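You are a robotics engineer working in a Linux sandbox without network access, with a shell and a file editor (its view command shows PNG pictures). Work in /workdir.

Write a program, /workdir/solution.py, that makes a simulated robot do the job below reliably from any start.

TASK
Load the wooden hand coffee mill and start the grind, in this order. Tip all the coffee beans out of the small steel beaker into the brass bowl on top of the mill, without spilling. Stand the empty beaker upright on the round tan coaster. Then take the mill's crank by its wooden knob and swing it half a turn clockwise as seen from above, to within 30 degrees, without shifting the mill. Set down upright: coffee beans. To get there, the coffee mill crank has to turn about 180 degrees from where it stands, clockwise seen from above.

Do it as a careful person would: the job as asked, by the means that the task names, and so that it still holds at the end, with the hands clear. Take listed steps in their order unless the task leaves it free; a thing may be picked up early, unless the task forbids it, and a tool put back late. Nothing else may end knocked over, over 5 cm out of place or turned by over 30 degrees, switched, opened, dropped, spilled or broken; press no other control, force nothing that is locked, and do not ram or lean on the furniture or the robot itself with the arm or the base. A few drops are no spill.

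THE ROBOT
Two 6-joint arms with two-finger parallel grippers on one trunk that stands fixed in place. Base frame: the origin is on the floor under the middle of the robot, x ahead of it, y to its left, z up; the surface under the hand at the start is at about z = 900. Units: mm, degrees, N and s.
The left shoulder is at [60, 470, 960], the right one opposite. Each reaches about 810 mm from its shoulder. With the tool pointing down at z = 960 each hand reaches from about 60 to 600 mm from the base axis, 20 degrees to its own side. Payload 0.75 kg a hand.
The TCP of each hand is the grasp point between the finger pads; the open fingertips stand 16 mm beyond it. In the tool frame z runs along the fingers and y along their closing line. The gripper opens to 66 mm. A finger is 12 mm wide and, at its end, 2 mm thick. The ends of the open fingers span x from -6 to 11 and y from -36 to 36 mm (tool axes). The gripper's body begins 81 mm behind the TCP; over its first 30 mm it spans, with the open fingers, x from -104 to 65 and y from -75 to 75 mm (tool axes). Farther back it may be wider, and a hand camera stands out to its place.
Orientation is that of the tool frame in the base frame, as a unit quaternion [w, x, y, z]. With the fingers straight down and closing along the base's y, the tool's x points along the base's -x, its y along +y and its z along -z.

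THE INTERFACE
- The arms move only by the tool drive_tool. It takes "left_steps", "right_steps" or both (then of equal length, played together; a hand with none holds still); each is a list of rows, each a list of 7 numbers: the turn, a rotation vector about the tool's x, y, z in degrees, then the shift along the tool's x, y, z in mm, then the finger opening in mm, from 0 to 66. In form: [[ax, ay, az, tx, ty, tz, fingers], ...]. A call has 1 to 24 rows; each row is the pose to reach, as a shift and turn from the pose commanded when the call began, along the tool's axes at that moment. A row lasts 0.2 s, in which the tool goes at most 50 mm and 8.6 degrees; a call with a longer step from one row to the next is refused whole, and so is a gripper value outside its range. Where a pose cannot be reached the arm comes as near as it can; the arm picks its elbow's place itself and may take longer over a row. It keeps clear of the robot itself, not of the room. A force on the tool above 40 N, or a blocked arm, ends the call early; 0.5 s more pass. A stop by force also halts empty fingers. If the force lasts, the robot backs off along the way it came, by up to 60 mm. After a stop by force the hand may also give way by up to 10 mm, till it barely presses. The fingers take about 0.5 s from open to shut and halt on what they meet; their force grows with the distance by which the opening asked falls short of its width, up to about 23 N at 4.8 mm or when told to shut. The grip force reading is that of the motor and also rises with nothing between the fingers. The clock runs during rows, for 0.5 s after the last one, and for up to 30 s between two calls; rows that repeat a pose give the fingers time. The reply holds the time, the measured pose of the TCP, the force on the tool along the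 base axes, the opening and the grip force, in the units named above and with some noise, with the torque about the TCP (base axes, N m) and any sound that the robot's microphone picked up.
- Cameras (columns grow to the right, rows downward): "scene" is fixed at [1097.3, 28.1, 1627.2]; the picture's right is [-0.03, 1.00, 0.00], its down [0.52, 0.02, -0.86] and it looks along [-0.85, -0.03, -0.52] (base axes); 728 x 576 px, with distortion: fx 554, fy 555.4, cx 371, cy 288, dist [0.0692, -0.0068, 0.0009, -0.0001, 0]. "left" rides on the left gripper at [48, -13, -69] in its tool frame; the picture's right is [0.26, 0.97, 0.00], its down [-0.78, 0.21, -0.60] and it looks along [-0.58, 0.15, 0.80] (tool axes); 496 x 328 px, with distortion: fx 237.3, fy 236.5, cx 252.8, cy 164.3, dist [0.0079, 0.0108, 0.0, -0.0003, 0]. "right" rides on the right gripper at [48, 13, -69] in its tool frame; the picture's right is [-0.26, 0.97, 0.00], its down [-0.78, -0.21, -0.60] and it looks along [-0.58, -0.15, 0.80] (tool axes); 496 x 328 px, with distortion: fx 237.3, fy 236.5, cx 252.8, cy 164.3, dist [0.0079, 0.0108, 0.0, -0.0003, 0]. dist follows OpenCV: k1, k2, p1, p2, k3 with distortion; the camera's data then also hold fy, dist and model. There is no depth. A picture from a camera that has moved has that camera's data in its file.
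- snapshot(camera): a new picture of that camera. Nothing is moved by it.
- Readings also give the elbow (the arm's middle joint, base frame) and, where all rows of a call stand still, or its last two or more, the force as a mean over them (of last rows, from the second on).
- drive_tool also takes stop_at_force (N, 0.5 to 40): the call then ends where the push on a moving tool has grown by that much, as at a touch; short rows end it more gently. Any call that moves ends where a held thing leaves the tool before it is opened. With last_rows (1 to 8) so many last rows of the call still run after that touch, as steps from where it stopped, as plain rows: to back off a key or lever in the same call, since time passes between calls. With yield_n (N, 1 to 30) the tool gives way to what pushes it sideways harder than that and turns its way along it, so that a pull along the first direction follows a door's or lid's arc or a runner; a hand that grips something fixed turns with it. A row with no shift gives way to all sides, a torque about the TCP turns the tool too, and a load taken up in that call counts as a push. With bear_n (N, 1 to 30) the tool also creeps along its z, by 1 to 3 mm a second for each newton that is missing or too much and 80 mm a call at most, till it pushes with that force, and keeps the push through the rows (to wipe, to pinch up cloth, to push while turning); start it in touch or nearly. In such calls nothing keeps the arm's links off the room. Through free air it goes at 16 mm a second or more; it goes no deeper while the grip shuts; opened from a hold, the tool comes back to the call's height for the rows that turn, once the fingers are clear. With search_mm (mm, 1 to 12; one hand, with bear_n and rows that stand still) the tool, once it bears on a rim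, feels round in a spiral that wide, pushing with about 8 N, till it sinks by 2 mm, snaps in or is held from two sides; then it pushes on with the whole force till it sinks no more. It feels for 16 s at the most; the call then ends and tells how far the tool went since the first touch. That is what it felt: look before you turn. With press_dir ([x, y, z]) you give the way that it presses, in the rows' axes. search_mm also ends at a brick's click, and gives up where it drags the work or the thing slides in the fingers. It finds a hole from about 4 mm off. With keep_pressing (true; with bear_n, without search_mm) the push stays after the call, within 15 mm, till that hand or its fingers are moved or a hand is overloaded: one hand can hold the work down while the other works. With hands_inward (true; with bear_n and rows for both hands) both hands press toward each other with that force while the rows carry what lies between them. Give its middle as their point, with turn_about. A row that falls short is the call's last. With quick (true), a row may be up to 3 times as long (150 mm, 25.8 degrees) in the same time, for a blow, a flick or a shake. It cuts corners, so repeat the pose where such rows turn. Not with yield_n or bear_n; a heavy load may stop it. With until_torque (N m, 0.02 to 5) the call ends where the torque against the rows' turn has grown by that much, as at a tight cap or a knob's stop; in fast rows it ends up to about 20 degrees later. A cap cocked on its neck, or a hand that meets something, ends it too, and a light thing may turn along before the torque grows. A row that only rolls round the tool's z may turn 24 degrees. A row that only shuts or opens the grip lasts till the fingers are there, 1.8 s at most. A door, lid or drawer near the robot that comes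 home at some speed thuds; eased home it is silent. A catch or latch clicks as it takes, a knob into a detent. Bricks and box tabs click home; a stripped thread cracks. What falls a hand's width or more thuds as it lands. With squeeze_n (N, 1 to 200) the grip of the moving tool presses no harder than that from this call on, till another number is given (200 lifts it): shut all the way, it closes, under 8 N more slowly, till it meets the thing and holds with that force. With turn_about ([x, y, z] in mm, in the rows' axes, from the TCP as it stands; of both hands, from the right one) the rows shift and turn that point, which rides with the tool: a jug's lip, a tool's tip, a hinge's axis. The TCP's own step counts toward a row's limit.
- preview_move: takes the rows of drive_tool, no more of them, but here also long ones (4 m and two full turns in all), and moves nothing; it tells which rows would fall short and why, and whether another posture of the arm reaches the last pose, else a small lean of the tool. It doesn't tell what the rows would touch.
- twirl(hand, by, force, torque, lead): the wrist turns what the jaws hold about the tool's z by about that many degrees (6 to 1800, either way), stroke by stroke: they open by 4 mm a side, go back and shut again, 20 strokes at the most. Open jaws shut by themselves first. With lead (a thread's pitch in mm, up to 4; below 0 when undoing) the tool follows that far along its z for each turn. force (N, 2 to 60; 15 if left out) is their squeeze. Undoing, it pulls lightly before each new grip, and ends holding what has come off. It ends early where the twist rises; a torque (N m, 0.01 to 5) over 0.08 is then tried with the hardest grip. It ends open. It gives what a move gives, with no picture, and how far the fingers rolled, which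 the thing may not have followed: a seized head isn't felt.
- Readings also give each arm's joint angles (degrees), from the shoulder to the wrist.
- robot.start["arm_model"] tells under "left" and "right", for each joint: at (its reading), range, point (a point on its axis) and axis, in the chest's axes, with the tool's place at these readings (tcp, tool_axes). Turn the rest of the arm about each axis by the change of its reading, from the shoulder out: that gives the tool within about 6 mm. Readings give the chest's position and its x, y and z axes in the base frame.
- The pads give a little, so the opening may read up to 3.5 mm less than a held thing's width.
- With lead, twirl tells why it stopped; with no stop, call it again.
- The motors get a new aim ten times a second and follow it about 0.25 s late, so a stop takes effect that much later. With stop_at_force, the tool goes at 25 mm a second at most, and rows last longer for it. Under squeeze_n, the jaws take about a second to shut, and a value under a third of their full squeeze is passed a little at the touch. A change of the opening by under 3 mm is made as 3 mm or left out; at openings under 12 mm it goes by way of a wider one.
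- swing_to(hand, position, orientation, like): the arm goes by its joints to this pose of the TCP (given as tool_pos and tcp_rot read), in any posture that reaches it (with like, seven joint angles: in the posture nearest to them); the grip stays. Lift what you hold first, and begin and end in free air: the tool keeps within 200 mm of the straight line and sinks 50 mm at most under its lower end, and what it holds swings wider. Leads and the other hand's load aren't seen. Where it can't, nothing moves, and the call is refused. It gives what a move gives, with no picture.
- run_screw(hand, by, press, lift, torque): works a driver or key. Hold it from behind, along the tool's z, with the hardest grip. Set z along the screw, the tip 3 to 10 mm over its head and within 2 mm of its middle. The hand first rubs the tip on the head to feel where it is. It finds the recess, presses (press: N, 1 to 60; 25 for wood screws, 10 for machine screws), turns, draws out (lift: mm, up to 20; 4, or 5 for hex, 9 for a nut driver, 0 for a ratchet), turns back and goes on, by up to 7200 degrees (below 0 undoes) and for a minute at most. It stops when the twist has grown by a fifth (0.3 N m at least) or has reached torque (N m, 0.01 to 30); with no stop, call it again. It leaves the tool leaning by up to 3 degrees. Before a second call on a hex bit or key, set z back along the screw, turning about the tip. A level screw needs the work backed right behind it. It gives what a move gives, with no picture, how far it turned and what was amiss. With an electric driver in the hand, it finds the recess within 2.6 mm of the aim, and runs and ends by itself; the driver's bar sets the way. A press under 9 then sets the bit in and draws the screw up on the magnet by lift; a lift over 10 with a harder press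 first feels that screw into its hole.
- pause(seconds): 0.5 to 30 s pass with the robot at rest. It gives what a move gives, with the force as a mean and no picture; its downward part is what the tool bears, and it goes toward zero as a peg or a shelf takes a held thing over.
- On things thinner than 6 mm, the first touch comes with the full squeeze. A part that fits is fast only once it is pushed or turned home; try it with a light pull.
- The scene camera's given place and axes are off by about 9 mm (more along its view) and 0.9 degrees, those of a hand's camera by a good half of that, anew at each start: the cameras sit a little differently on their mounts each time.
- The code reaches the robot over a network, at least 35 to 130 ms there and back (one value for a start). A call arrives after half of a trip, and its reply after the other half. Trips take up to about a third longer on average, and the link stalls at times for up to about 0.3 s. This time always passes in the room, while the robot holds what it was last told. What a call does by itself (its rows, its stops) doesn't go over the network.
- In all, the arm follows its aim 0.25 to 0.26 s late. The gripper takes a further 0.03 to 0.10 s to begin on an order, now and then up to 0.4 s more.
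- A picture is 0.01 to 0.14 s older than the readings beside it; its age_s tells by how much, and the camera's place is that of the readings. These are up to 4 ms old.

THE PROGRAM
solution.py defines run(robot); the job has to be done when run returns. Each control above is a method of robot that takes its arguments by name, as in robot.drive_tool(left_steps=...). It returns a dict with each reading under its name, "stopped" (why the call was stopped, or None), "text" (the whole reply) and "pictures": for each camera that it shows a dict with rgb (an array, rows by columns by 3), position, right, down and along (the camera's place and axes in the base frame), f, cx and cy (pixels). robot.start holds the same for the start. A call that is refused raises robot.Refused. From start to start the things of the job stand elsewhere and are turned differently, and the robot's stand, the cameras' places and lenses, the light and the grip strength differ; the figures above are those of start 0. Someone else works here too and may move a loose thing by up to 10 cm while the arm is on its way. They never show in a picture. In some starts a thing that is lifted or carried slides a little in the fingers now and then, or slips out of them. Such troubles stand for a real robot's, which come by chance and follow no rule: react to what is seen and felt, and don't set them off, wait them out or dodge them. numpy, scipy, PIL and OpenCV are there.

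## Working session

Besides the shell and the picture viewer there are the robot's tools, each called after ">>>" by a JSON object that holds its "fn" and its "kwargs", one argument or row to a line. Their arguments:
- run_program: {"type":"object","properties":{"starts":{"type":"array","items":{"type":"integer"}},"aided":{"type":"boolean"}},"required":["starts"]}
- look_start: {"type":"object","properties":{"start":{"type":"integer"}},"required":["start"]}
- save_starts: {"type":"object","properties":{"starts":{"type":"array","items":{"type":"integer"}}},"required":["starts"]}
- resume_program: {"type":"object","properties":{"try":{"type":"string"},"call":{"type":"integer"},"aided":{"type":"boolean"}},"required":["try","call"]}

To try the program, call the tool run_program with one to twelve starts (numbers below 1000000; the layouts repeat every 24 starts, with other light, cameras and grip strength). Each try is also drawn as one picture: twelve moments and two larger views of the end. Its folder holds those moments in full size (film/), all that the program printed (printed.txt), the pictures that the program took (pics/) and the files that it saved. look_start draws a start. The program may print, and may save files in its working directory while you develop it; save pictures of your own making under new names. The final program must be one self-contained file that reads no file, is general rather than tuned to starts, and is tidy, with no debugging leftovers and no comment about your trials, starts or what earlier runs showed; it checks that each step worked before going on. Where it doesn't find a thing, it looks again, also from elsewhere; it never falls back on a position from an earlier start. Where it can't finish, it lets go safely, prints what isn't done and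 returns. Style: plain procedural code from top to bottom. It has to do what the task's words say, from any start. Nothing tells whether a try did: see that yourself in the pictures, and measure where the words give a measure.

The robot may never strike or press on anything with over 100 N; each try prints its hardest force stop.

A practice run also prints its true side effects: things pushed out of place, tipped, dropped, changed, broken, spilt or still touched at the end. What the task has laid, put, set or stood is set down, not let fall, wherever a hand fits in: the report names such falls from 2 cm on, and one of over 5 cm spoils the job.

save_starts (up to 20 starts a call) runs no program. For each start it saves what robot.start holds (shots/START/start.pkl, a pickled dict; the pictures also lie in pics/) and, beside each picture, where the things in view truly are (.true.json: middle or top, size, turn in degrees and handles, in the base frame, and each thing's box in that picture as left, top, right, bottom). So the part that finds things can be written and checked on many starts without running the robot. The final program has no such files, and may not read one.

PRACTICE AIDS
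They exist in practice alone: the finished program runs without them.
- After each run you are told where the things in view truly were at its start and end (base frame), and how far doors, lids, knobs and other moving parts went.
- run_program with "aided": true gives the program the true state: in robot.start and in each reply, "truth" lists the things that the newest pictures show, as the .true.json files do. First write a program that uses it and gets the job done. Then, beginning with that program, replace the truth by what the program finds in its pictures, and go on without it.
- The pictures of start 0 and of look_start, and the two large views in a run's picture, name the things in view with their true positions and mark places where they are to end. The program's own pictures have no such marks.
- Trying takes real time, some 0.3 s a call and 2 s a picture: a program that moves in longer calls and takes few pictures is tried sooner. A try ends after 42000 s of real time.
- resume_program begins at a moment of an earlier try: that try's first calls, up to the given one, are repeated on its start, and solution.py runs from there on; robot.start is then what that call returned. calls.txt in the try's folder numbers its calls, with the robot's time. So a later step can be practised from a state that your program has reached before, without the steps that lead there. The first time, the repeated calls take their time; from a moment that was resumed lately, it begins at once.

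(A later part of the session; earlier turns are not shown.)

```bash
cd /workdir && cat src/d_look.py
```

```text
# ---------------------------------------------------------------- looking

def adopt(w, name, result):
    """Takes a fit into the filter if it is good."""
    if result.quality < GOOD_FIT[name]:
        return False
    w.x, w.cov = result.x, result.cov
    w.known.add(name)
    return True


def find_crank(w, view):
    """Finds the crank from above, where its steel arm is a bright stripe across the dark bowl."""
    view.eye, view.rot = camera_pose(w, view)
    angles = np.arange(0, 360, 2.0)
    middle = thing_pose(w, "mill")[0] + CRANK_TOP * Z + toward(angles)[:, None] * np.arange(13, 46, 2)[:, None]
    on, left, right = (sample(view.image, project(view, middle + side * toward(angles + 90)[:, None]))[..., 2]
                       for side in (0, -11, 11))
    contrast = np.mean(on - np.maximum(left, right), 1)
    contrast = np.mean([np.roll(contrast, k) for k in (-2, -1, 0, 1, 2)], 0)
    angle = angles[contrast.argmax()]
    rival = max(contrast[np.abs(wrap(angles - angle)) > 25].max(), 0.08)
    result = fit(w, view, "crank", *reset(w.x, w.cov, "crank", angle, [4]))
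    result.quality = contrast.max() / (contrast.max() + rival) * (result.share > 0.25)
    return adopt(w, "crank", result)


def find_bridge(w, view):
    """Tells from which of the mill's four sides the dark iron bridge reaches over the brass bowl."""
    view.eye, view.rot = camera_pose(w, view)
    sides = np.arange(0, 360, 90)
    rays = toward(w.x[AT["mill"]][2] + sides)[:, None] * np.linspace(18, 44, 12)[:, None]
    light, blue, _ = colours(view, thing_pose(w, "mill")[0] + rays + 180 * Z).T
    w.x[AT["bridge"]] = sides[np.argmax(blue - 0.2 * light)]


def observe(w, view, name):
    """Measures a thing that stands on the table: where it was, or near by if it fits clearly better there."""
    view.eye, view.rot = camera_pose(w, view)
    foot, rot = thing_pose(w, name)
    if seen_outline(w, view, name, foot, rot)[4] < 0.4:
        return False
    result = fit_nearby(w, view, name, 20)
    moved = search(w, view, name, foot[:2] - 130, foot[:2] + 130)
    if moved.quality * min(moved.share / max(result.share, 0.1), 1) > result.quality + 0.1:
        result = moved
    found = adopt(w, name, result)
    if found and name == "mill" and np.linalg.norm(thing_pose(w, name)[0] - foot) > 25:
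        w.known.discard("crank")
    return found


def look(w, hand, target, elevation, distance, heading=None):
    """Takes a picture of a point from about this elevation, distance and heading, with a free line of sight."""
    mount, now = w.mounts[hand], aimed_joints(w, hand)
    ray = unit(np.array([0, -0.22, 1])) @ mount.rot
    align = about(unit(np.cross(ray, Z)), np.degrees(np.arccos(ray[2])))
    facing, steeper, roll, farther = grid(azimuth(target - SHOULDER[hand]) + np.arange(-105, 106, 15), [-16, -8, 0, 8],
                                          np.arange(0, 360, 30), [0, 45, 90])
    frame = pointing(facing, elevation + steeper, roll)
    eyes, rot = target - (distance + farther)[:, None] * frame[..., 2], frame @ align
    q = joint_path(hand, (eyes - rot @ mount.eye)[:, None], rot[:, None])
    gap = clearance(w, hand, q[:, 0])
    aside = 0.02 * np.abs(facing - facing.mean()) if heading is None else 0.2 * np.abs(wrap(facing - heading))
    merit = (np.minimum(gap, 45) - 200 * (gap < 15) - awkwardness(q) - 0.5 * np.abs(steeper) - 0.06 * farther - aside
             - 0.02 * np.abs(np.nan_to_num(q[:, 0]) - now).sum(1))
    around = target + 40 * np.vstack([0 * Z, toward(np.arange(0, 360, 60))])
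    few = np.argsort(-merit)[:150]
    hidden = [1 - in_sight(w, hand, eyes[k], "mill" if target[2] > TABLE + 100 else "cup", around).mean() for k in few]
    best = few[np.argmax(merit[few] - 60 * np.array(hidden))]
    if gap[best] < 15:
        raise Stuck(f"the {hand} hand finds no place to look from")
    travel(w, hand, q[best, 0])
    return snapshot(w, hand)


def middle_of(w, name):
    return thing_pose(w, name)[0] + MIDDLE[name] * Z


def find(w, name, trust_scene=True):
    """Searches the whole table for a thing: with the scene camera, then with the hands' cameras from above."""
    w.known.discard(name)
    if trust_scene and adopt(w, name, search(w, snapshot(w, "scene"), name, *WORK_AREA)):
        return
    spots = [("left", 400, 180), ("left", 430, 0), ("right", 400, -280), ("right", 430, -50), ("left", 480, 330)]
    for elevation in (70, 50):
        for hand, x, y in spots if name != "cup" else spots[2:] + spots[:2]:
            spot = np.array([x, y, TABLE])
            if hand != w.holder:
                view = look(w, hand, spot, elevation, 380)
                found = adopt(w, name, search(w, view, name, spot[:2] - 190, spot[:2] + 190))
                rest(w, hand)
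                if found:
                    return
    raise Stuck(f"the {name} is nowhere to be seen")


def inspect(w, hand, name, elevation, distance):
    """Looks at a thing from near by until it is seen where it is expected; gives that picture."""
    for attempt in range(6):
        target = middle_of(w, name)
        heading = azimuth(target - SHOULDER[hand]) + (-40, 40)[attempt % 2] if attempt else None
        view = look(w, hand, target, elevation, distance + 15 * attempt, heading)
        if observe(w, view, name):
            if np.linalg.norm(middle_of(w, name) - target) < 50:
                return view
        elif attempt % 2:
            rest(w, hand)
            find(w, name, trust_scene=attempt == 1)
    raise Stuck(f"the {name} cannot be made out")


def inspect_mill(w, hand):
    """Measures the mill, its crank and its bridge from above."""
    for elevation, distance in ((72, 270), (60, 300), (84, 300), (50, 270)):
        view = inspect(w, hand, "mill", elevation, distance)
        if find_crank(w, view):
            find_bridge(w, view)
            if w.crank_goal is None:
                w.crank_goal = w.x[AT["crank"]][0] - w.x[AT["mill"]][2] - 180
            return view
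    raise Stuck("the crank cannot be made out")


def rest(w, hand):
    travel(w, hand, w.arms[hand].home)


def survey(w):
    """Finds whatever is not known, with the scene camera first and then from near by."""
    for name in ("mill", "cup", "coaster"):
        if name not in w.known:
            find(w, name)
    if "crank" not in w.known:
        hand = OTHER[w.holder or "right"]
        if not observe(w, inspect_mill(w, hand), "coaster") and hand == "left":
            inspect(w, hand, "coaster", 60, 260)
        rest(w, hand)
```

```bash
cd /workdir && cat src/e_job.py
```

```text
# ---------------------------------------------------------------- the beaker

def corner_path(pos, rot, back, up):
    """Tool poses (..., steps) that come `back` mm along the fingers' line to `pos`, and then rise by `up`."""
    offsets = (np.r_[np.linspace(-back, 0, 6), np.zeros(4)][:, None] * rot[..., None, :, 2]
               + np.r_[np.zeros(5), np.linspace(0, up, 5)][:, None] * Z)
    return pos[..., None, :] + offsets, np.broadcast_to(rot[..., None, :, :], offsets.shape + (3,))


def best_at_table(w, hand, pos, rot, penalty):
    """Of tool poses at a beaker that stands, the best one: its merit, its joint path in and up, and its rotation.

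    The hand keeps to the robot's side of the beaker, since other things may stand beyond it.
    """
    q = joint_path(hand, *corner_path(pos, rot, 70, 55))
    centres, radii = arm_balls(hand, np.nan_to_num(q[:, :6]), OPEN)
    beyond = np.maximum((centres[..., 0] + radii).max((1, 2)) - np.maximum(pos[..., 0] + 50, 470), 0)
    merit = (path_merit(w, hand, q, 28, ("cup", "table", "other arm")) - penalty - 0.5 * beyond
             - 0.06 * np.abs(np.nan_to_num(q[..., 3])).max(1))
    best = merit.argmax()
    return SimpleNamespace(merit=merit[best], path=q[best], rot=rot[best])


def plan_grip(w, hand, foot):
    heading, pitch = grid(azimuth(foot - SHOULDER[hand]) + np.arange(-80, 81, 8), [23, 27, 33, 40])
    return best_at_table(w, hand, foot + GRIP_HEIGHT * Z, pointing(heading, pitch), 0.8 * (pitch - 23))


def plan_set_down(w, hand, foot):
    held, lean = cup_in_tool(w)
    rot = about(Z, azimuth(foot - SHOULDER[hand]) + np.arange(-80, 81, 5) - azimuth(lean[2])) @ lean.T
    swivel = np.linalg.norm(turn_vector(rot @ tool_pose(w, hand)[1].T), axis=1)
    return best_at_table(w, hand, foot - rot @ held, rot, 0.02 * swivel)


def holds_cup(w, hand):
    return abs(w.reply[f"{hand}_width"] - GRIP_WIDTH) < 12


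def check_hold(w):
    """Measures with the hand's own camera how the beaker has slid and turned in the fingers; tells if it is firm."""
    view, width = snapshot(w, w.holder), w.reply[f"{w.holder}_width"]
    (pos, rot), (foot, lean) = tool_pose(w, w.holder), w.grasp
    field, scores, errors = edge_field(view, 3), [], []
    for tip, down in zip(*grid(np.arange(-36, 37, 4), np.arange(-26, 60, 12))):
        slides = np.stack(grid(down + np.arange(0, 12, 2), [0], np.arange(-24, 34, 2)), 1)
        score = match(view, field, "cup", pos + (about(Y, tip) @ foot + slides) @ rot.T, rot @ about(Y, tip) @ lean)
        scores.append(score.max())
        errors.append(np.r_[tip * Y, slides[score.argmax()]])
    fits = [fit(w, view, "cup", *reset(w.x, w.cov, "grasp", errors[k], PRIOR["grasp"])) for k in np.argsort(scores)[-4:]]
    fits.append(fit(w, view, "cup", w.x, w.cov))
    merits = np.array([credit(each) * each.share ** 0.5 for each in fits]) + [0, 0, 0, 0, 0.05]
    if adopt(w, "cup", fits[merits.argmax()]):
        foot, lean = cup_in_tool(w)
        height = -foot @ lean[:, 2]
        w.firm, w.width = 25 < height < 66 and (foot + height * lean[:, 2])[2] < 10, width
    elif abs(width - w.width) > 0.7:
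        w.firm = False
    return w.firm


def set_down(w, foot):
    """Brings the held beaker upright over a place, lowers it until it stands, lets go and draws the hand back."""
    hand, axis = w.holder, thing_pose(w, "cup")[1][:, 2]
    rot = about(unit(np.cross(axis, Z)), np.degrees(np.arccos(min(axis[2], 1)))) @ tool_pose(w, hand)[1]
    pos = foot - rot @ cup_in_tool(w)[0]
    height = max(tool_pose(w, hand)[0][2] - pos[2], 20)
    glide(w, hand, (pos + height * Z)[None], rot, mm=8)
    held_up = 0
    while held_up < (4 if height < 8 else 8):
        if height < -22:
            raise Stuck("the beaker finds no ground")
        step = np.clip(height - 7, 3, 12)
        height -= step
        shift(w, hand, -step * Z, mm=max(step / 2, 2))
        held_up = read_pose(w.reply, hand)[0][2] - forward(hand, w.arms[hand].aim)[0][2]
    shift(w, hand, (held_up - 2) * Z, mm=2)
    place = thing_pose(w, "cup")[0]
    set_fingers(w, hand, OPEN)
    w.holder = None
    w.x, w.cov = reset(w.x, w.cov, "cup", [place[0], place[1], foot[2] - TABLE], [3, 3, 0.5])
    shift(w, hand, -70 * rot[:, 2], mm=8)


def pick_cup(w, hand):
    """Takes the beaker by its sides and lifts it; if it slides in the fingers, stands it down and takes it anew."""
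    for _ in range(8):
        observe(w, inspect(w, hand, "cup", 55, 240), "mill")
        foot = thing_pose(w, "cup")[0]
        plan = plan_grip(w, hand, foot)
        if plan.merit < -20:
            raise Stuck(f"the beaker is out of the {hand} hand's reach")
        travel(w, hand, plan.path[0])
        for steps in (slice(0, 3), slice(3, 6)):
            if not adopt(w, "cup", fit_nearby(w, snapshot(w, hand), "cup", 20)):
                break
            line = corner_path(thing_pose(w, "cup")[0] + GRIP_HEIGHT * Z, plan.rot, 70, 0)[0]
            glide(w, hand, line[steps], plan.rot, mm=8)
        else:
            w.width = set_fingers(w, hand, 0, squeeze_n=200)
            if abs(w.width - GRIP_WIDTH) < 4:
                pos, rot = tool_pose(w, hand)
                held = (thing_pose(w, "cup")[0] - pos) @ rot
                w.holder, w.firm, w.grasp = hand, True, (held - Y * (held + GRIP_HEIGHT * rot[2])[1], rot.T)
                w.x, w.cov = reset(w.x, w.cov, "grasp", 0, PRIOR["grasp"])
                shift(w, hand, 20 * Z, mm=6)
                shift(w, hand, 35 * Z, mm=10)
                if check_hold(w):
                    return
                set_down(w, foot)
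                continue
            set_fingers(w, hand, OPEN)
        follow(w, hand, plan.path[:1], mm=10)
    raise Stuck("the beaker cannot be picked up")


def take_cup(w):
    """Gets the beaker into the hand that reaches it best, unless one holds it already."""
    if not w.holder:
        foot = thing_pose(w, "cup")[0]
        hand = max(HANDS, key=lambda each: plan_grip(w, each, foot).merit - 0.03 * np.linalg.norm(foot - SHOULDER[each]))
        rest(w, OTHER[hand])
        pick_cup(w, hand)


def put_aside(w, taker):
    """Stands the held beaker on a free spot of the table where the hand `taker` can get it."""
    hand = w.holder
    spots = np.stack(grid([330, 365, 400], np.arange(-275, 276, 25), [TABLE]), 1)
    for name, room in (("mill", 145), ("coaster", 95)):
        spots = spots[np.linalg.norm(spots - thing_pose(w, name)[0], axis=1) > room]
    merits = [min(plan_set_down(w, hand, spot).merit, plan_grip(w, taker, spot).merit) for spot in spots]
    if max(merits) < -10:
        raise Stuck("there is no free spot for the beaker")
    spot = spots[np.argmax(merits - 0.02 * spots[:, 0] - 0.01 * np.linalg.norm(spots - thing_pose(w, "cup")[0], axis=1))]
    rest(w, OTHER[hand])
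    travel(w, hand, plan_set_down(w, hand, spot).path[-1])
    check_hold(w)
    set_down(w, spot)
    rest(w, hand)


def regrip(w, taker):
    """Takes the beaker anew, with the same hand or the other, by way of the table."""
    put_aside(w, taker)
    pick_cup(w, taker)


# ---------------------------------------------------------------- the pour

def pour_poses(w, side, swivel, lift, tilt):
    """Tool poses (..., tilts) that pour from one side of the bowl; `swivel` is the hand's angle round the beaker."""
    foot, lean = cup_in_tool(w)
    side, swivel, lift = (np.asarray(value, float)[..., None] for value in (side, swivel, lift))
    lip = (thing_pose(w, "mill")[0] + toward(side) * np.interp(tilt, POUR_TILT, POUR_RADIUS)[:, None]
           + (BOWL_TOP + lift + np.interp(tilt, POUR_TILT, POUR_HEIGHT))[..., None] * Z)
    cup = about(Z, side + 180) @ about(Y, tilt)
    rot = cup @ about(Z, -swivel - azimuth(lean[2])) @ lean.T
    return lip - apply(cup, [CUP_RIM, 0, CUP_HEIGHT]) - apply(rot, foot), rot


def plan_pour(w, hand):
    """The side, swivel and extra height for a pour that keeps clear of the mill, its bridge and its crank."""
    w = SimpleNamespace(**{**vars(w), "holder": hand})
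    mill = thing_pose(w, "mill")[0]
    side, swivel, lift = grid(azimuth(SHOULDER[hand] - mill) + np.arange(-120, 121, 10), np.arange(-110, 111, 10),
                              [0, 6, 12])
    q = joint_path(hand, *pour_poses(w, side, swivel, lift, np.linspace(0, POUR_TILT[-1], 11)))
    gap = clearance(w, hand, q, ("other arm",)).min(1)
    in_the_way = w.x[AT["mill"]][2] + w.x[AT["bridge"]][0], w.x[AT["crank"]][0]
    free = np.min([np.abs(wrap(side - angle)) for angle in in_the_way], 0)
    beyond = np.maximum(forward(hand, np.nan_to_num(q))[3][..., 0].max(1) - mill[0] + 50, 0)
    merit = (np.minimum(gap, 30) - 4 * np.maximum(5 - gap, 0) - awkwardness(q) - 1.2 * lift - 0.03 * beyond
             + 0.05 * free - 0.2 * np.maximum(65 - free, 0))
    best = merit.argmax()
    return SimpleNamespace(merit=merit[best], gap=gap[best], path=q[best], way=(side[best], swivel[best], lift[best]))


def tip(w, way, tilt, degrees):
    """Tilts the held beaker about its lip, from where it is to this tilt, by so many degrees in a row."""
    now = np.degrees(np.arccos(np.clip(thing_pose(w, "cup")[1][2, 2], -1, 1)))
    tilts = np.linspace(now, tilt, int(abs(tilt - now) / 5) + 2)[1:]
    glide(w, w.holder, *pour_poses(w, *way, tilts), degrees=degrees, mm=8)


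def in_line(w, view):
    """Measures the mill and the held beaker in one picture; tells whether the mill still stands where it was."""
    before = thing_pose(w, "mill")[0]
    seen = observe(w, view, "mill")
    adopt(w, "cup", fit_nearby(w, view, "cup", 15))
    if not seen or np.linalg.norm(thing_pose(w, "mill")[0] - before) > 15:
        w.known.discard("crank")
    return "crank" in w.known


def looks_empty(w, way):
    """Shows the inside of the beaker to the other hand's camera: black beans would stand out from the bright steel."""
    watcher = OTHER[w.holder]
    tip(w, way, 45, 4)
    view, (foot, rot) = snapshot(w, watcher), thing_pose(w, "cup")
    if unit(view.eye - foot) @ rot[:, 2] < 0.85:
        tip(w, way, 0, 5)
        view = look(w, watcher, thing_pose(w, "cup")[0] + CUP_HEIGHT * Z, 82, 220)
    adopt(w, "cup", fit_nearby(w, view, "cup", 15))
    (view.eye, view.rot), (foot, rot) = camera_pose(w, view), thing_pose(w, "cup")
    radius, angle = grid(np.arange(2, 25, 2), np.arange(0, 360, 6))
    mouth = foot + (radius[:, None] * toward(angle) + CUP_HEIGHT * Z) @ rot.T
    light = sample(view.image, project(view, mouth)).mean(-1)
    return np.mean(light < 0.2 * np.median(view.image)) < 0.01


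def still_clear(w, way, tilt):
    """Whether the beaker is firmly held, and the rest of the pour keeps clear of the mill as it now sits."""
    firm = check_hold(w)
    q = joint_path(w.holder, *pour_poses(w, *way, np.linspace(tilt, POUR_TILT[-1], 9)), aimed_joints(w, w.holder))
    return firm and clearance(w, w.holder, q, ("other arm",)).min() > -2


def pour(w, plan):
    """Tips the beans into the bowl while the other hand's camera watches; tells whether the beaker is empty."""
    hand, watcher, side = w.holder, OTHER[w.holder], plan.way[0]
    rest(w, watcher)
    travel(w, hand, plan.path[0])
    if not still_clear(w, plan.way, 0):
        return False
    w.arms[hand].ahead = plan.path
    view = look(w, watcher, thing_pose(w, "mill")[0] + BOWL_TOP * Z + 45 * toward(side), 52, 240, side)
    w.arms[hand].ahead = []
    if not in_line(w, view):
        return False
    try:
        for tilt in (45, 70, 82, 94, 108):
            tip(w, plan.way, tilt, 4 if tilt <= 70 else 1.2)
            if not still_clear(w, plan.way, tilt) or (tilt <= 70 and not in_line(w, snapshot(w, watcher))):
                return False
        tip(w, plan.way, POUR_TILT[-1], 1.5)
        check_hold(w)
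        return looks_empty(w, plan.way)
    finally:
        if holds_cup(w, hand):
            tip(w, plan.way, 0, 5)


def load_mill(w):
    """Picks up the beaker and empties it into the mill, with the hand that has more room for it."""
    for _ in range(8):
        survey(w)
        take_cup(w)
        if "crank" not in w.known:
            continue
        plan, other = (plan_pour(w, hand) for hand in (w.holder, OTHER[w.holder]))
        if other.gap > 2 and other.merit > plan.merit + 15:
            regrip(w, OTHER[w.holder])
        elif not w.firm or plan.gap < 2:
            regrip(w, w.holder)
        elif pour(w, plan):
            w.emptied = True
            return rest(w, OTHER[w.holder])
    raise Stuck("the beaker does not come empty")


# ---------------------------------------------------------------- the coaster

def cup_on_coaster(w):
    return not w.holder and np.linalg.norm(w.x[AT["cup"]][:2] - w.x[AT["coaster"]]) < 14


def stand_on_coaster(w):
    """Stands the beaker on the coaster and checks that it is there."""
    for _ in range(7):
        survey(w)
        take_cup(w)
        hand, watcher = w.holder, OTHER[w.holder]
        top = thing_pose(w, "coaster")[0] + COASTER_HEIGHT * Z
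        plan = plan_set_down(w, hand, top)
        if plan.merit < min(12, plan_set_down(w, watcher, top).merit):
            regrip(w, watcher)
            continue
        if plan.merit < -15:
            raise Stuck("the coaster is out of reach")
        rest(w, watcher)
        travel(w, hand, plan.path[-1])
        check_hold(w)
        adopt(w, "cup", fit_nearby(w, inspect(w, watcher, "coaster", 40, 260), "cup", 15))
        rest(w, watcher)
        if np.linalg.norm(thing_pose(w, "coaster")[0][:2] - top[:2]) > 20:
            continue
        set_down(w, thing_pose(w, "coaster")[0] + COASTER_HEIGHT * Z)
        observe(w, inspect(w, hand, "cup", 60, 240), "coaster")
        if cup_on_coaster(w):
            return rest(w, hand)
    raise Stuck("the beaker does not come to stand on the coaster")


# ---------------------------------------------------------------- the crank

def crank_to_go(w):
    """How many degrees the crank has yet to turn clockwise on the mill."""
    return (w.x[AT["crank"]][0] - w.x[AT["mill"]][2] - w.crank_goal + 90) % 360 - 90


def stroke_poses(w, heading, pitch, sweep, along):
    """Tool poses (..., steps) that come up to the knob, take it clockwise by `sweep` and draw back; and the knob's way.

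    The knob is fixed to the crank, so the hand turns with it, by the share `along`; `heading` is its heading halfway.
    The hand bears a little down and outward, which keeps the mill on its feet.
    """
    share = np.r_[0, 0, np.linspace(0, 1, 9), 1, 1]
    bearing = np.interp(share, [0, 0.125, 1], [0, 0.4, 1])[:, None]
    back = np.r_[58, 30, np.full(9, 3), 30, 58][:, None]
    heading, pitch, sweep, along = (np.asarray(value, float)[..., None] for value in (heading, pitch, sweep, along))
    knob = thing_pose(w, "mill")[0] + (CRANK_LENGTH + 2 * bearing) * toward(w.x[AT["crank"]][0] - sweep * share)
    rot = pointing(heading - along * sweep * (share - 0.5), pitch + 0 * share)
    return knob + (KNOB_GRIP - 9 * bearing) * Z - back * rot[..., 2] - 3 * rot[..., 0], rot, knob


def plan_stroke(w, hand):
    """The best next stroke of one hand: a long one, clear of the mill, that pushes the knob with a finger's face."""
    mill, to_go = thing_pose(w, "mill")[0], crank_to_go(w)
    sweeps = to_go / np.unique(np.ceil(abs(to_go) / np.array([66, 48, 36, 24])))
    heading, pitch, sweep, along = grid(azimuth(mill - SHOULDER[hand]) + np.arange(-70, 71, 7), np.arange(4, 56, 5),
                                        sweeps, [1, 0.7])
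    pos, rot, knob = stroke_poses(w, heading, pitch, sweep, along)
    q = joint_path(hand, pos, rot)
    centres, radii = arm_balls(hand, np.nan_to_num(q), OPEN)
    over_crank = (to_rod(centres, mill + 196 * Z, knob[:, :, None] + 196 * Z, 7) - radii).min((1, 2))
    askew = np.abs(np.sin(np.radians(w.x[AT["crank"]][0] - sweep / 2 - heading)))
    merit = (path_merit(w, hand, q, np.minimum(over_crank, 12), ("crank", "other arm")) - 3 * askew
             + np.abs(sweep) * (0.1 - 0.3 * (1 - along)) - 0.02 * np.abs(np.nan_to_num(q[..., 3])).max(1))
    best = merit.argmax()
    return SimpleNamespace(merit=merit[best], hand=hand, start=q[best, 0],
                           way=(heading[best], pitch[best], sweep[best], along[best]))


def stroke(w, plan):
    """Takes the knob, swings it by one stroke and lets go; does nothing if the knob is not where it is expected.

    The grip is light, so that the fingers slip on the knob before they drag the mill.
    """
    hand = plan.hand
    travel(w, hand, plan.start)
    for step in (1, 2):
        if not adopt(w, "crank", fit_nearby(w, snapshot(w, hand), "crank", 32)):
            return follow(w, hand, plan.start[None], mm=8)
        pos, rot, _ = stroke_poses(w, *plan.way)
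        glide(w, hand, pos[step:step + 1], rot[step], mm=6)
    if abs(set_fingers(w, hand, 0, squeeze_n=KNOB_SQUEEZE) - 2 * KNOB_RADIUS) < 5:
        with suppress(Stopped):
            glide(w, hand, pos[3:-2], rot[3:-2], mm=4, degrees=3)
        w.x, w.cov = reset(w.x, w.cov, "crank", azimuth(tool_pose(w, hand)[0] - thing_pose(w, "mill")[0]), [5])
    set_fingers(w, hand, OPEN)
    shift(w, hand, -55 * tool_pose(w, hand)[1][:, 2], mm=8)


def turn_crank(w):
    """Takes the crank by its knob half a turn clockwise, stroke by stroke, and measures how far it went."""
    survey(w)
    hand = "left" if thing_pose(w, "mill")[0][1] > 0 else "right"
    for _ in range(16):
        rest(w, OTHER[hand])
        inspect_mill(w, hand)
        if -20 < crank_to_go(w) < 10:
            return rest(w, hand)
        plan = max((plan_stroke(w, each) for each in HANDS), key=lambda each: each.merit + 2.5 * (each.hand == hand))
        if plan.merit < -12:
            raise Stuck("the knob is out of reach")
        if plan.hand == hand:
            stroke(w, plan)
        hand = plan.hand
    raise Stuck("the crank does not follow the hand")


# ---------------------------------------------------------------- the job

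def begin(robot):
    """The program's knowledge of the world, before it has seen anything."""
    start = robot.start
    w = SimpleNamespace(robot=robot, reply=start, x=np.zeros(ENDS[-1]), known=set(), holder=None, grasp=None,
                        cov=np.diag(np.concatenate(list(PRIOR.values())) ** 2), pictured={}, mounts={}, arms={},
                        firm=False, width=OPEN, emptied=False, crank_goal=None)
    for hand in HANDS:
        q = w.pictured[hand] = read_joints(start, hand)
        w.mounts[hand] = find_mount(start["pictures"][hand], start, hand)
        w.arms[hand] = SimpleNamespace(command=None, aim=q, home=q, sense=np.zeros(6), ahead=[], opening=OPEN)
    return w


def recover(w):
    """After a mishap: notes whether the beaker is still held, and gets the free hands out of the way."""
    if w.holder and not holds_cup(w, w.holder):
        w.holder = None
        w.known.discard("cup")
    for hand in HANDS:
        w.arms[hand].ahead = []
        if hand != w.holder:
            if w.arms[hand].opening < OPEN:
                set_fingers(w, hand, OPEN)
            rest(w, hand)


def run(robot):
    w = begin(robot)
    steps = [(load_mill, "tip the beans into the mill"), (stand_on_coaster, "stand the beaker on the coaster"),
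             (turn_crank, "swing the crank half a turn")]
    for _ in range(6):
        try:
            recover(w)
            while steps:
                steps[0][0](w)
                steps.pop(0)
            print("Done: the beans are in the mill, the beaker stands on the coaster and the crank is turned.")
            return
        except (Stuck, robot.Refused) as trouble:
            print(f"Trouble while trying to {steps[0][1]}: {trouble}.")
    with suppress(Stuck, robot.Refused):
        recover(w)
        if w.holder:
            put_aside(w, w.holder)
    print("Not done: " + "; ".join(words for _, words in steps) + ".")
```

```bash
cd /workdir && cat dev/z_log.py; cat lg; cat dev/sum.py; ls runs | tail -15; ls runs/020_start9
```

```text
# ================= development logging =================
import pickle, time, traceback, sys
np.set_printoptions(precision=1, suppress=True, linewidth=200)
_LOG=[]; _TXT=open('log.txt','w'); _TRUTH={}; _N=[0]; _W=[None]
def note(*a):
    print(*a, file=_TXT, flush=True)
class _Robot:
    def __init__(s, r): s.r=r; s.start=r.start; s.Refused=r.Refused; s.n=0; s.take(r.start)
    def take(s, r):
        for t in r.get('truth') or []: _TRUTH[t['name']]=t
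    def __getattr__(s, name):
        def call(**kw):
            s.n+=1
            try: r=getattr(s.r,name)(**kw)
            except s.Refused as e:
                note(s.n,name,'REFUSED',e); raise
            s.take(r)
            if name not in ('snapshot','pause'):
                h=kw.get('hand') or ('left' if 'left_steps' in kw else 'right')
                w=_W[0]; arm=w.arms[h]; p,R=read_pose(r,h); a,A,_,_=forward(h,arm.aim)
                stack=[f.name for f in traceback.extract_stack()[:-1] if f.name not in ('_run_module_as_main','_run_code','<module>','run','_run','call','drive','follow','wrapped')][-3:]
                extra=[f'{k}={str(v)[:90]}' for k,v in r.items() if k not in ('text','pictures','truth','time_s') and not k.startswith(('left','right','chest')) and v]
                note(f"{s.n} t{r['time_s']:.1f} {'/'.join(stack)} {h[0]} n{len(kw.get(h+'_steps',[]))} pos{p} miss{p-a} rot{turn_vector(R@A.T)} q{read_joints(r,h).round(0).astype(int)} F{np.array(r[h+'_ft_force'])} w{r[h+'_width']} g{r[h+'_finger_force']}",*extra)
            _LOG.append((name,{k:v for k,v in kw.items()},{k:v for k,v in r.items() if k!='pictures'}))
            return r
        return call
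_begin,_snapshot,_fit,_adopt,_run=begin,snapshot,fit,adopt,run
_LAST=[None]; _VIEWS=[]
def begin(robot):
    w=_W[0]=_begin(robot); note('mounts',{h:round(m.quality,2) for h,m in w.mounts.items()}); return w
def _state(w):
    return pickle.loads(pickle.dumps(SimpleNamespace(**{k:v for k,v in vars(w).items() if k not in('robot','reply')},reply={k:v for k,v in w.reply.items() if k!='pictures'})))
def snapshot(w,camera):
    v=_snapshot(w,camera); v.n=len(_VIEWS); v.drawn=[]; _LAST[0]=v
    stack=[f.name for f in traceback.extract_stack()[:-1] if f.name not in ('_run_module_as_main','_run_code','<module>','run','_run')][-3:]
    v.tag='/'.join(stack); v.state=_state(w); v.truth=dict(_TRUTH); _VIEWS.append(v); note(f'   picture {v.n} {camera} {v.tag}')
    return v
def fit(w,view,name,x,cov,guess=None):
    r=_fit(w,view,name,x,cov,guess)
    if x is w.x and (r.quality<GOOD_FIT[name] or r.surprise>25): note(f'      poor {name} q{r.quality:.2f} share{r.share:.2f} surprise{r.surprise:.0f}')
    return r
def adopt(w,name,result):
    before=thing_pose(w,name)[0]; ok=_adopt(w,name,result); v=_LAST[0]
    foot,rot=thing_pose(w,name); t=_TRUTH.get({'mill':'coffee mill','cup':'coffee bean cup','coaster':'coaster','crank':'coffee mill crank'}[name])
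    err=''
    if t:
        if name=='crank': err=f"err {wrap(w.x[AT['crank']][0]-azimuth(np.array(t['handles'][0])-t['pivot'])):.1f} {foot-t['handles'][0]} true mill {_TRUTH['coffee mill']['centre'][:2]} {_TRUTH['coffee mill']['yaw']} now {t['now']}"
        else:
            e=foot+rot[:,2]*{'mill':92,'cup':42.5,'coaster':3.5}[name]-t['centre']; err=f'err {e}'
            if name=='cup': err+=f" tilt {np.degrees(np.arccos(rot[2,2].clip(-1,1))):.0f}/{t.get('tilt')}"
    note(f"      {'adopt' if ok else 'FAIL'} {name} q{result.quality:.2f} share{result.share:.2f} surprise{result.surprise:.0f} at {foot} moved {foot-before} {err}", w.x[AT['grasp']] if name=='cup' and w.holder else w.x[AT[name]][-1].round(1) if name in('mill','crank') else '')
    if ok:
        v.eye,v.rot=camera_pose(w,v); v.drawn.append(project(v,foot+seen_outline(w,v,name,foot,rot)[0]))
    return ok
def run(robot):
    t0=time.process_time()
    try: _run(_Robot(robot))
    except Exception: note(traceback.format_exc()); print(traceback.format_exc()[-400:])
    finally:
        for v in _VIEWS: v.image=np.clip(v.image*140+.5,0,255).astype(np.uint8); v.fingers=v.fingers.astype(np.uint8)
        pickle.dump((_LOG,_VIEWS),open('log.pkl','wb'))
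        w=_W[0]; note('joints',w.x[AT['left joints']],w.x[AT['right joints']],'cpu',round(time.process_time()-t0))
#!/bin/bash
# lg RUN START [grep pattern]
f=$(printf "runs/%03d_start%d/log.txt" $1 $2)
sed 's/ miss\[[^]]*\] rot\[[^]]*\]//; s/ F\[[^]]*\]//; s/ true mill.*now/ now/; s/share/sh/; s/surprise/su/; s/  */ /g' $f | grep -E "${3:-.}" | cut -c1-${W:-150}
"""one line a try: what was unusual"""
import sys,glob,re,pickle,numpy as np
for d in sorted(glob.glob(f'/workdir/runs/{int(sys.argv[1]):03d}_start*'),key=lambda d:int(d.split('start')[1])):
    T=open(d+'/log.txt').read().splitlines();out=[];pic=''
    w=[];strokes=0;grips=0;last=None;low=1
    for l in T:
        m=re.match(r'\s+picture (\d+) (\w+) (\S+)',l)
        if m: pic=f"#{m[1]}{m[2][0]}:{m[3].split('/')[-1] if not m[3].endswith('look') else m[3].split('/')[0]}"
        m=re.match(r'\s+FAIL (\w+) (q\S+)',l)
        if m: out.append(f'F{m[1]}{m[2][2:]}{pic}')
        m=re.match(r'\s+adopt (\w+) q(\S+).* moved \[([^]]*)\]',l)
        if m:
            mv=np.linalg.norm([float(a) for a in m[3].split()])
            if 14<mv<250 and m[1]!='crank': out.append(f'M{m[1]}{mv:.0f}{pic}')
            e=re.search(r'err \[([^]]*)\]',l)
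            if e and np.linalg.norm([float(a) for a in e[1].split()])>13 and 'scene' not in pic and 's:' not in pic: out.append(f'E{m[1]}{np.linalg.norm([float(a) for a in e[1].split()]):.0f}{pic}')
        if 'stopped=' in l: out.append('STOP'+l.split()[0]+(':left' if 'held thin' in l else ':'+l.split('stopped=')[1][-45:]))
        if 'sound' in l: out.append('SOUND'+l.split()[0]+l.split('sound')[1][:30])
        if 'set_fingers' in l and 'pick_cup/set_fingers' in l: grips+=1
        if 'stroke/set_fingers' in l: strokes+=.5
        if 'Traceback' in l: out.append('CRASH')
        m=re.search(r' w([\d.]+) g([\d.]+)',l)
        if m and 40<float(m[1])<63:
            if not w or abs(float(m[1])-w[-1])>.45: w.append(float(m[1]))
            g=m[2] if len(w)==1 else g
    n=[l.split()[0] for l in T if l[0].isdigit()][-1]
    print(d.split('start')[1],f'n{n} grips{grips} strokes{strokes:.0f} g{g} w',*w,'|',*out[:14])
019_start0
019_start2
019_start6
020_start10
020_start11
020_start12
020_start13
020_start14
020_start15
020_start16
020_start17
020_start18
020_start19
020_start20
020_start9
calls.txt
film
film.png
log.pkl
log.txt
pics
printed.txt
solution.py
```

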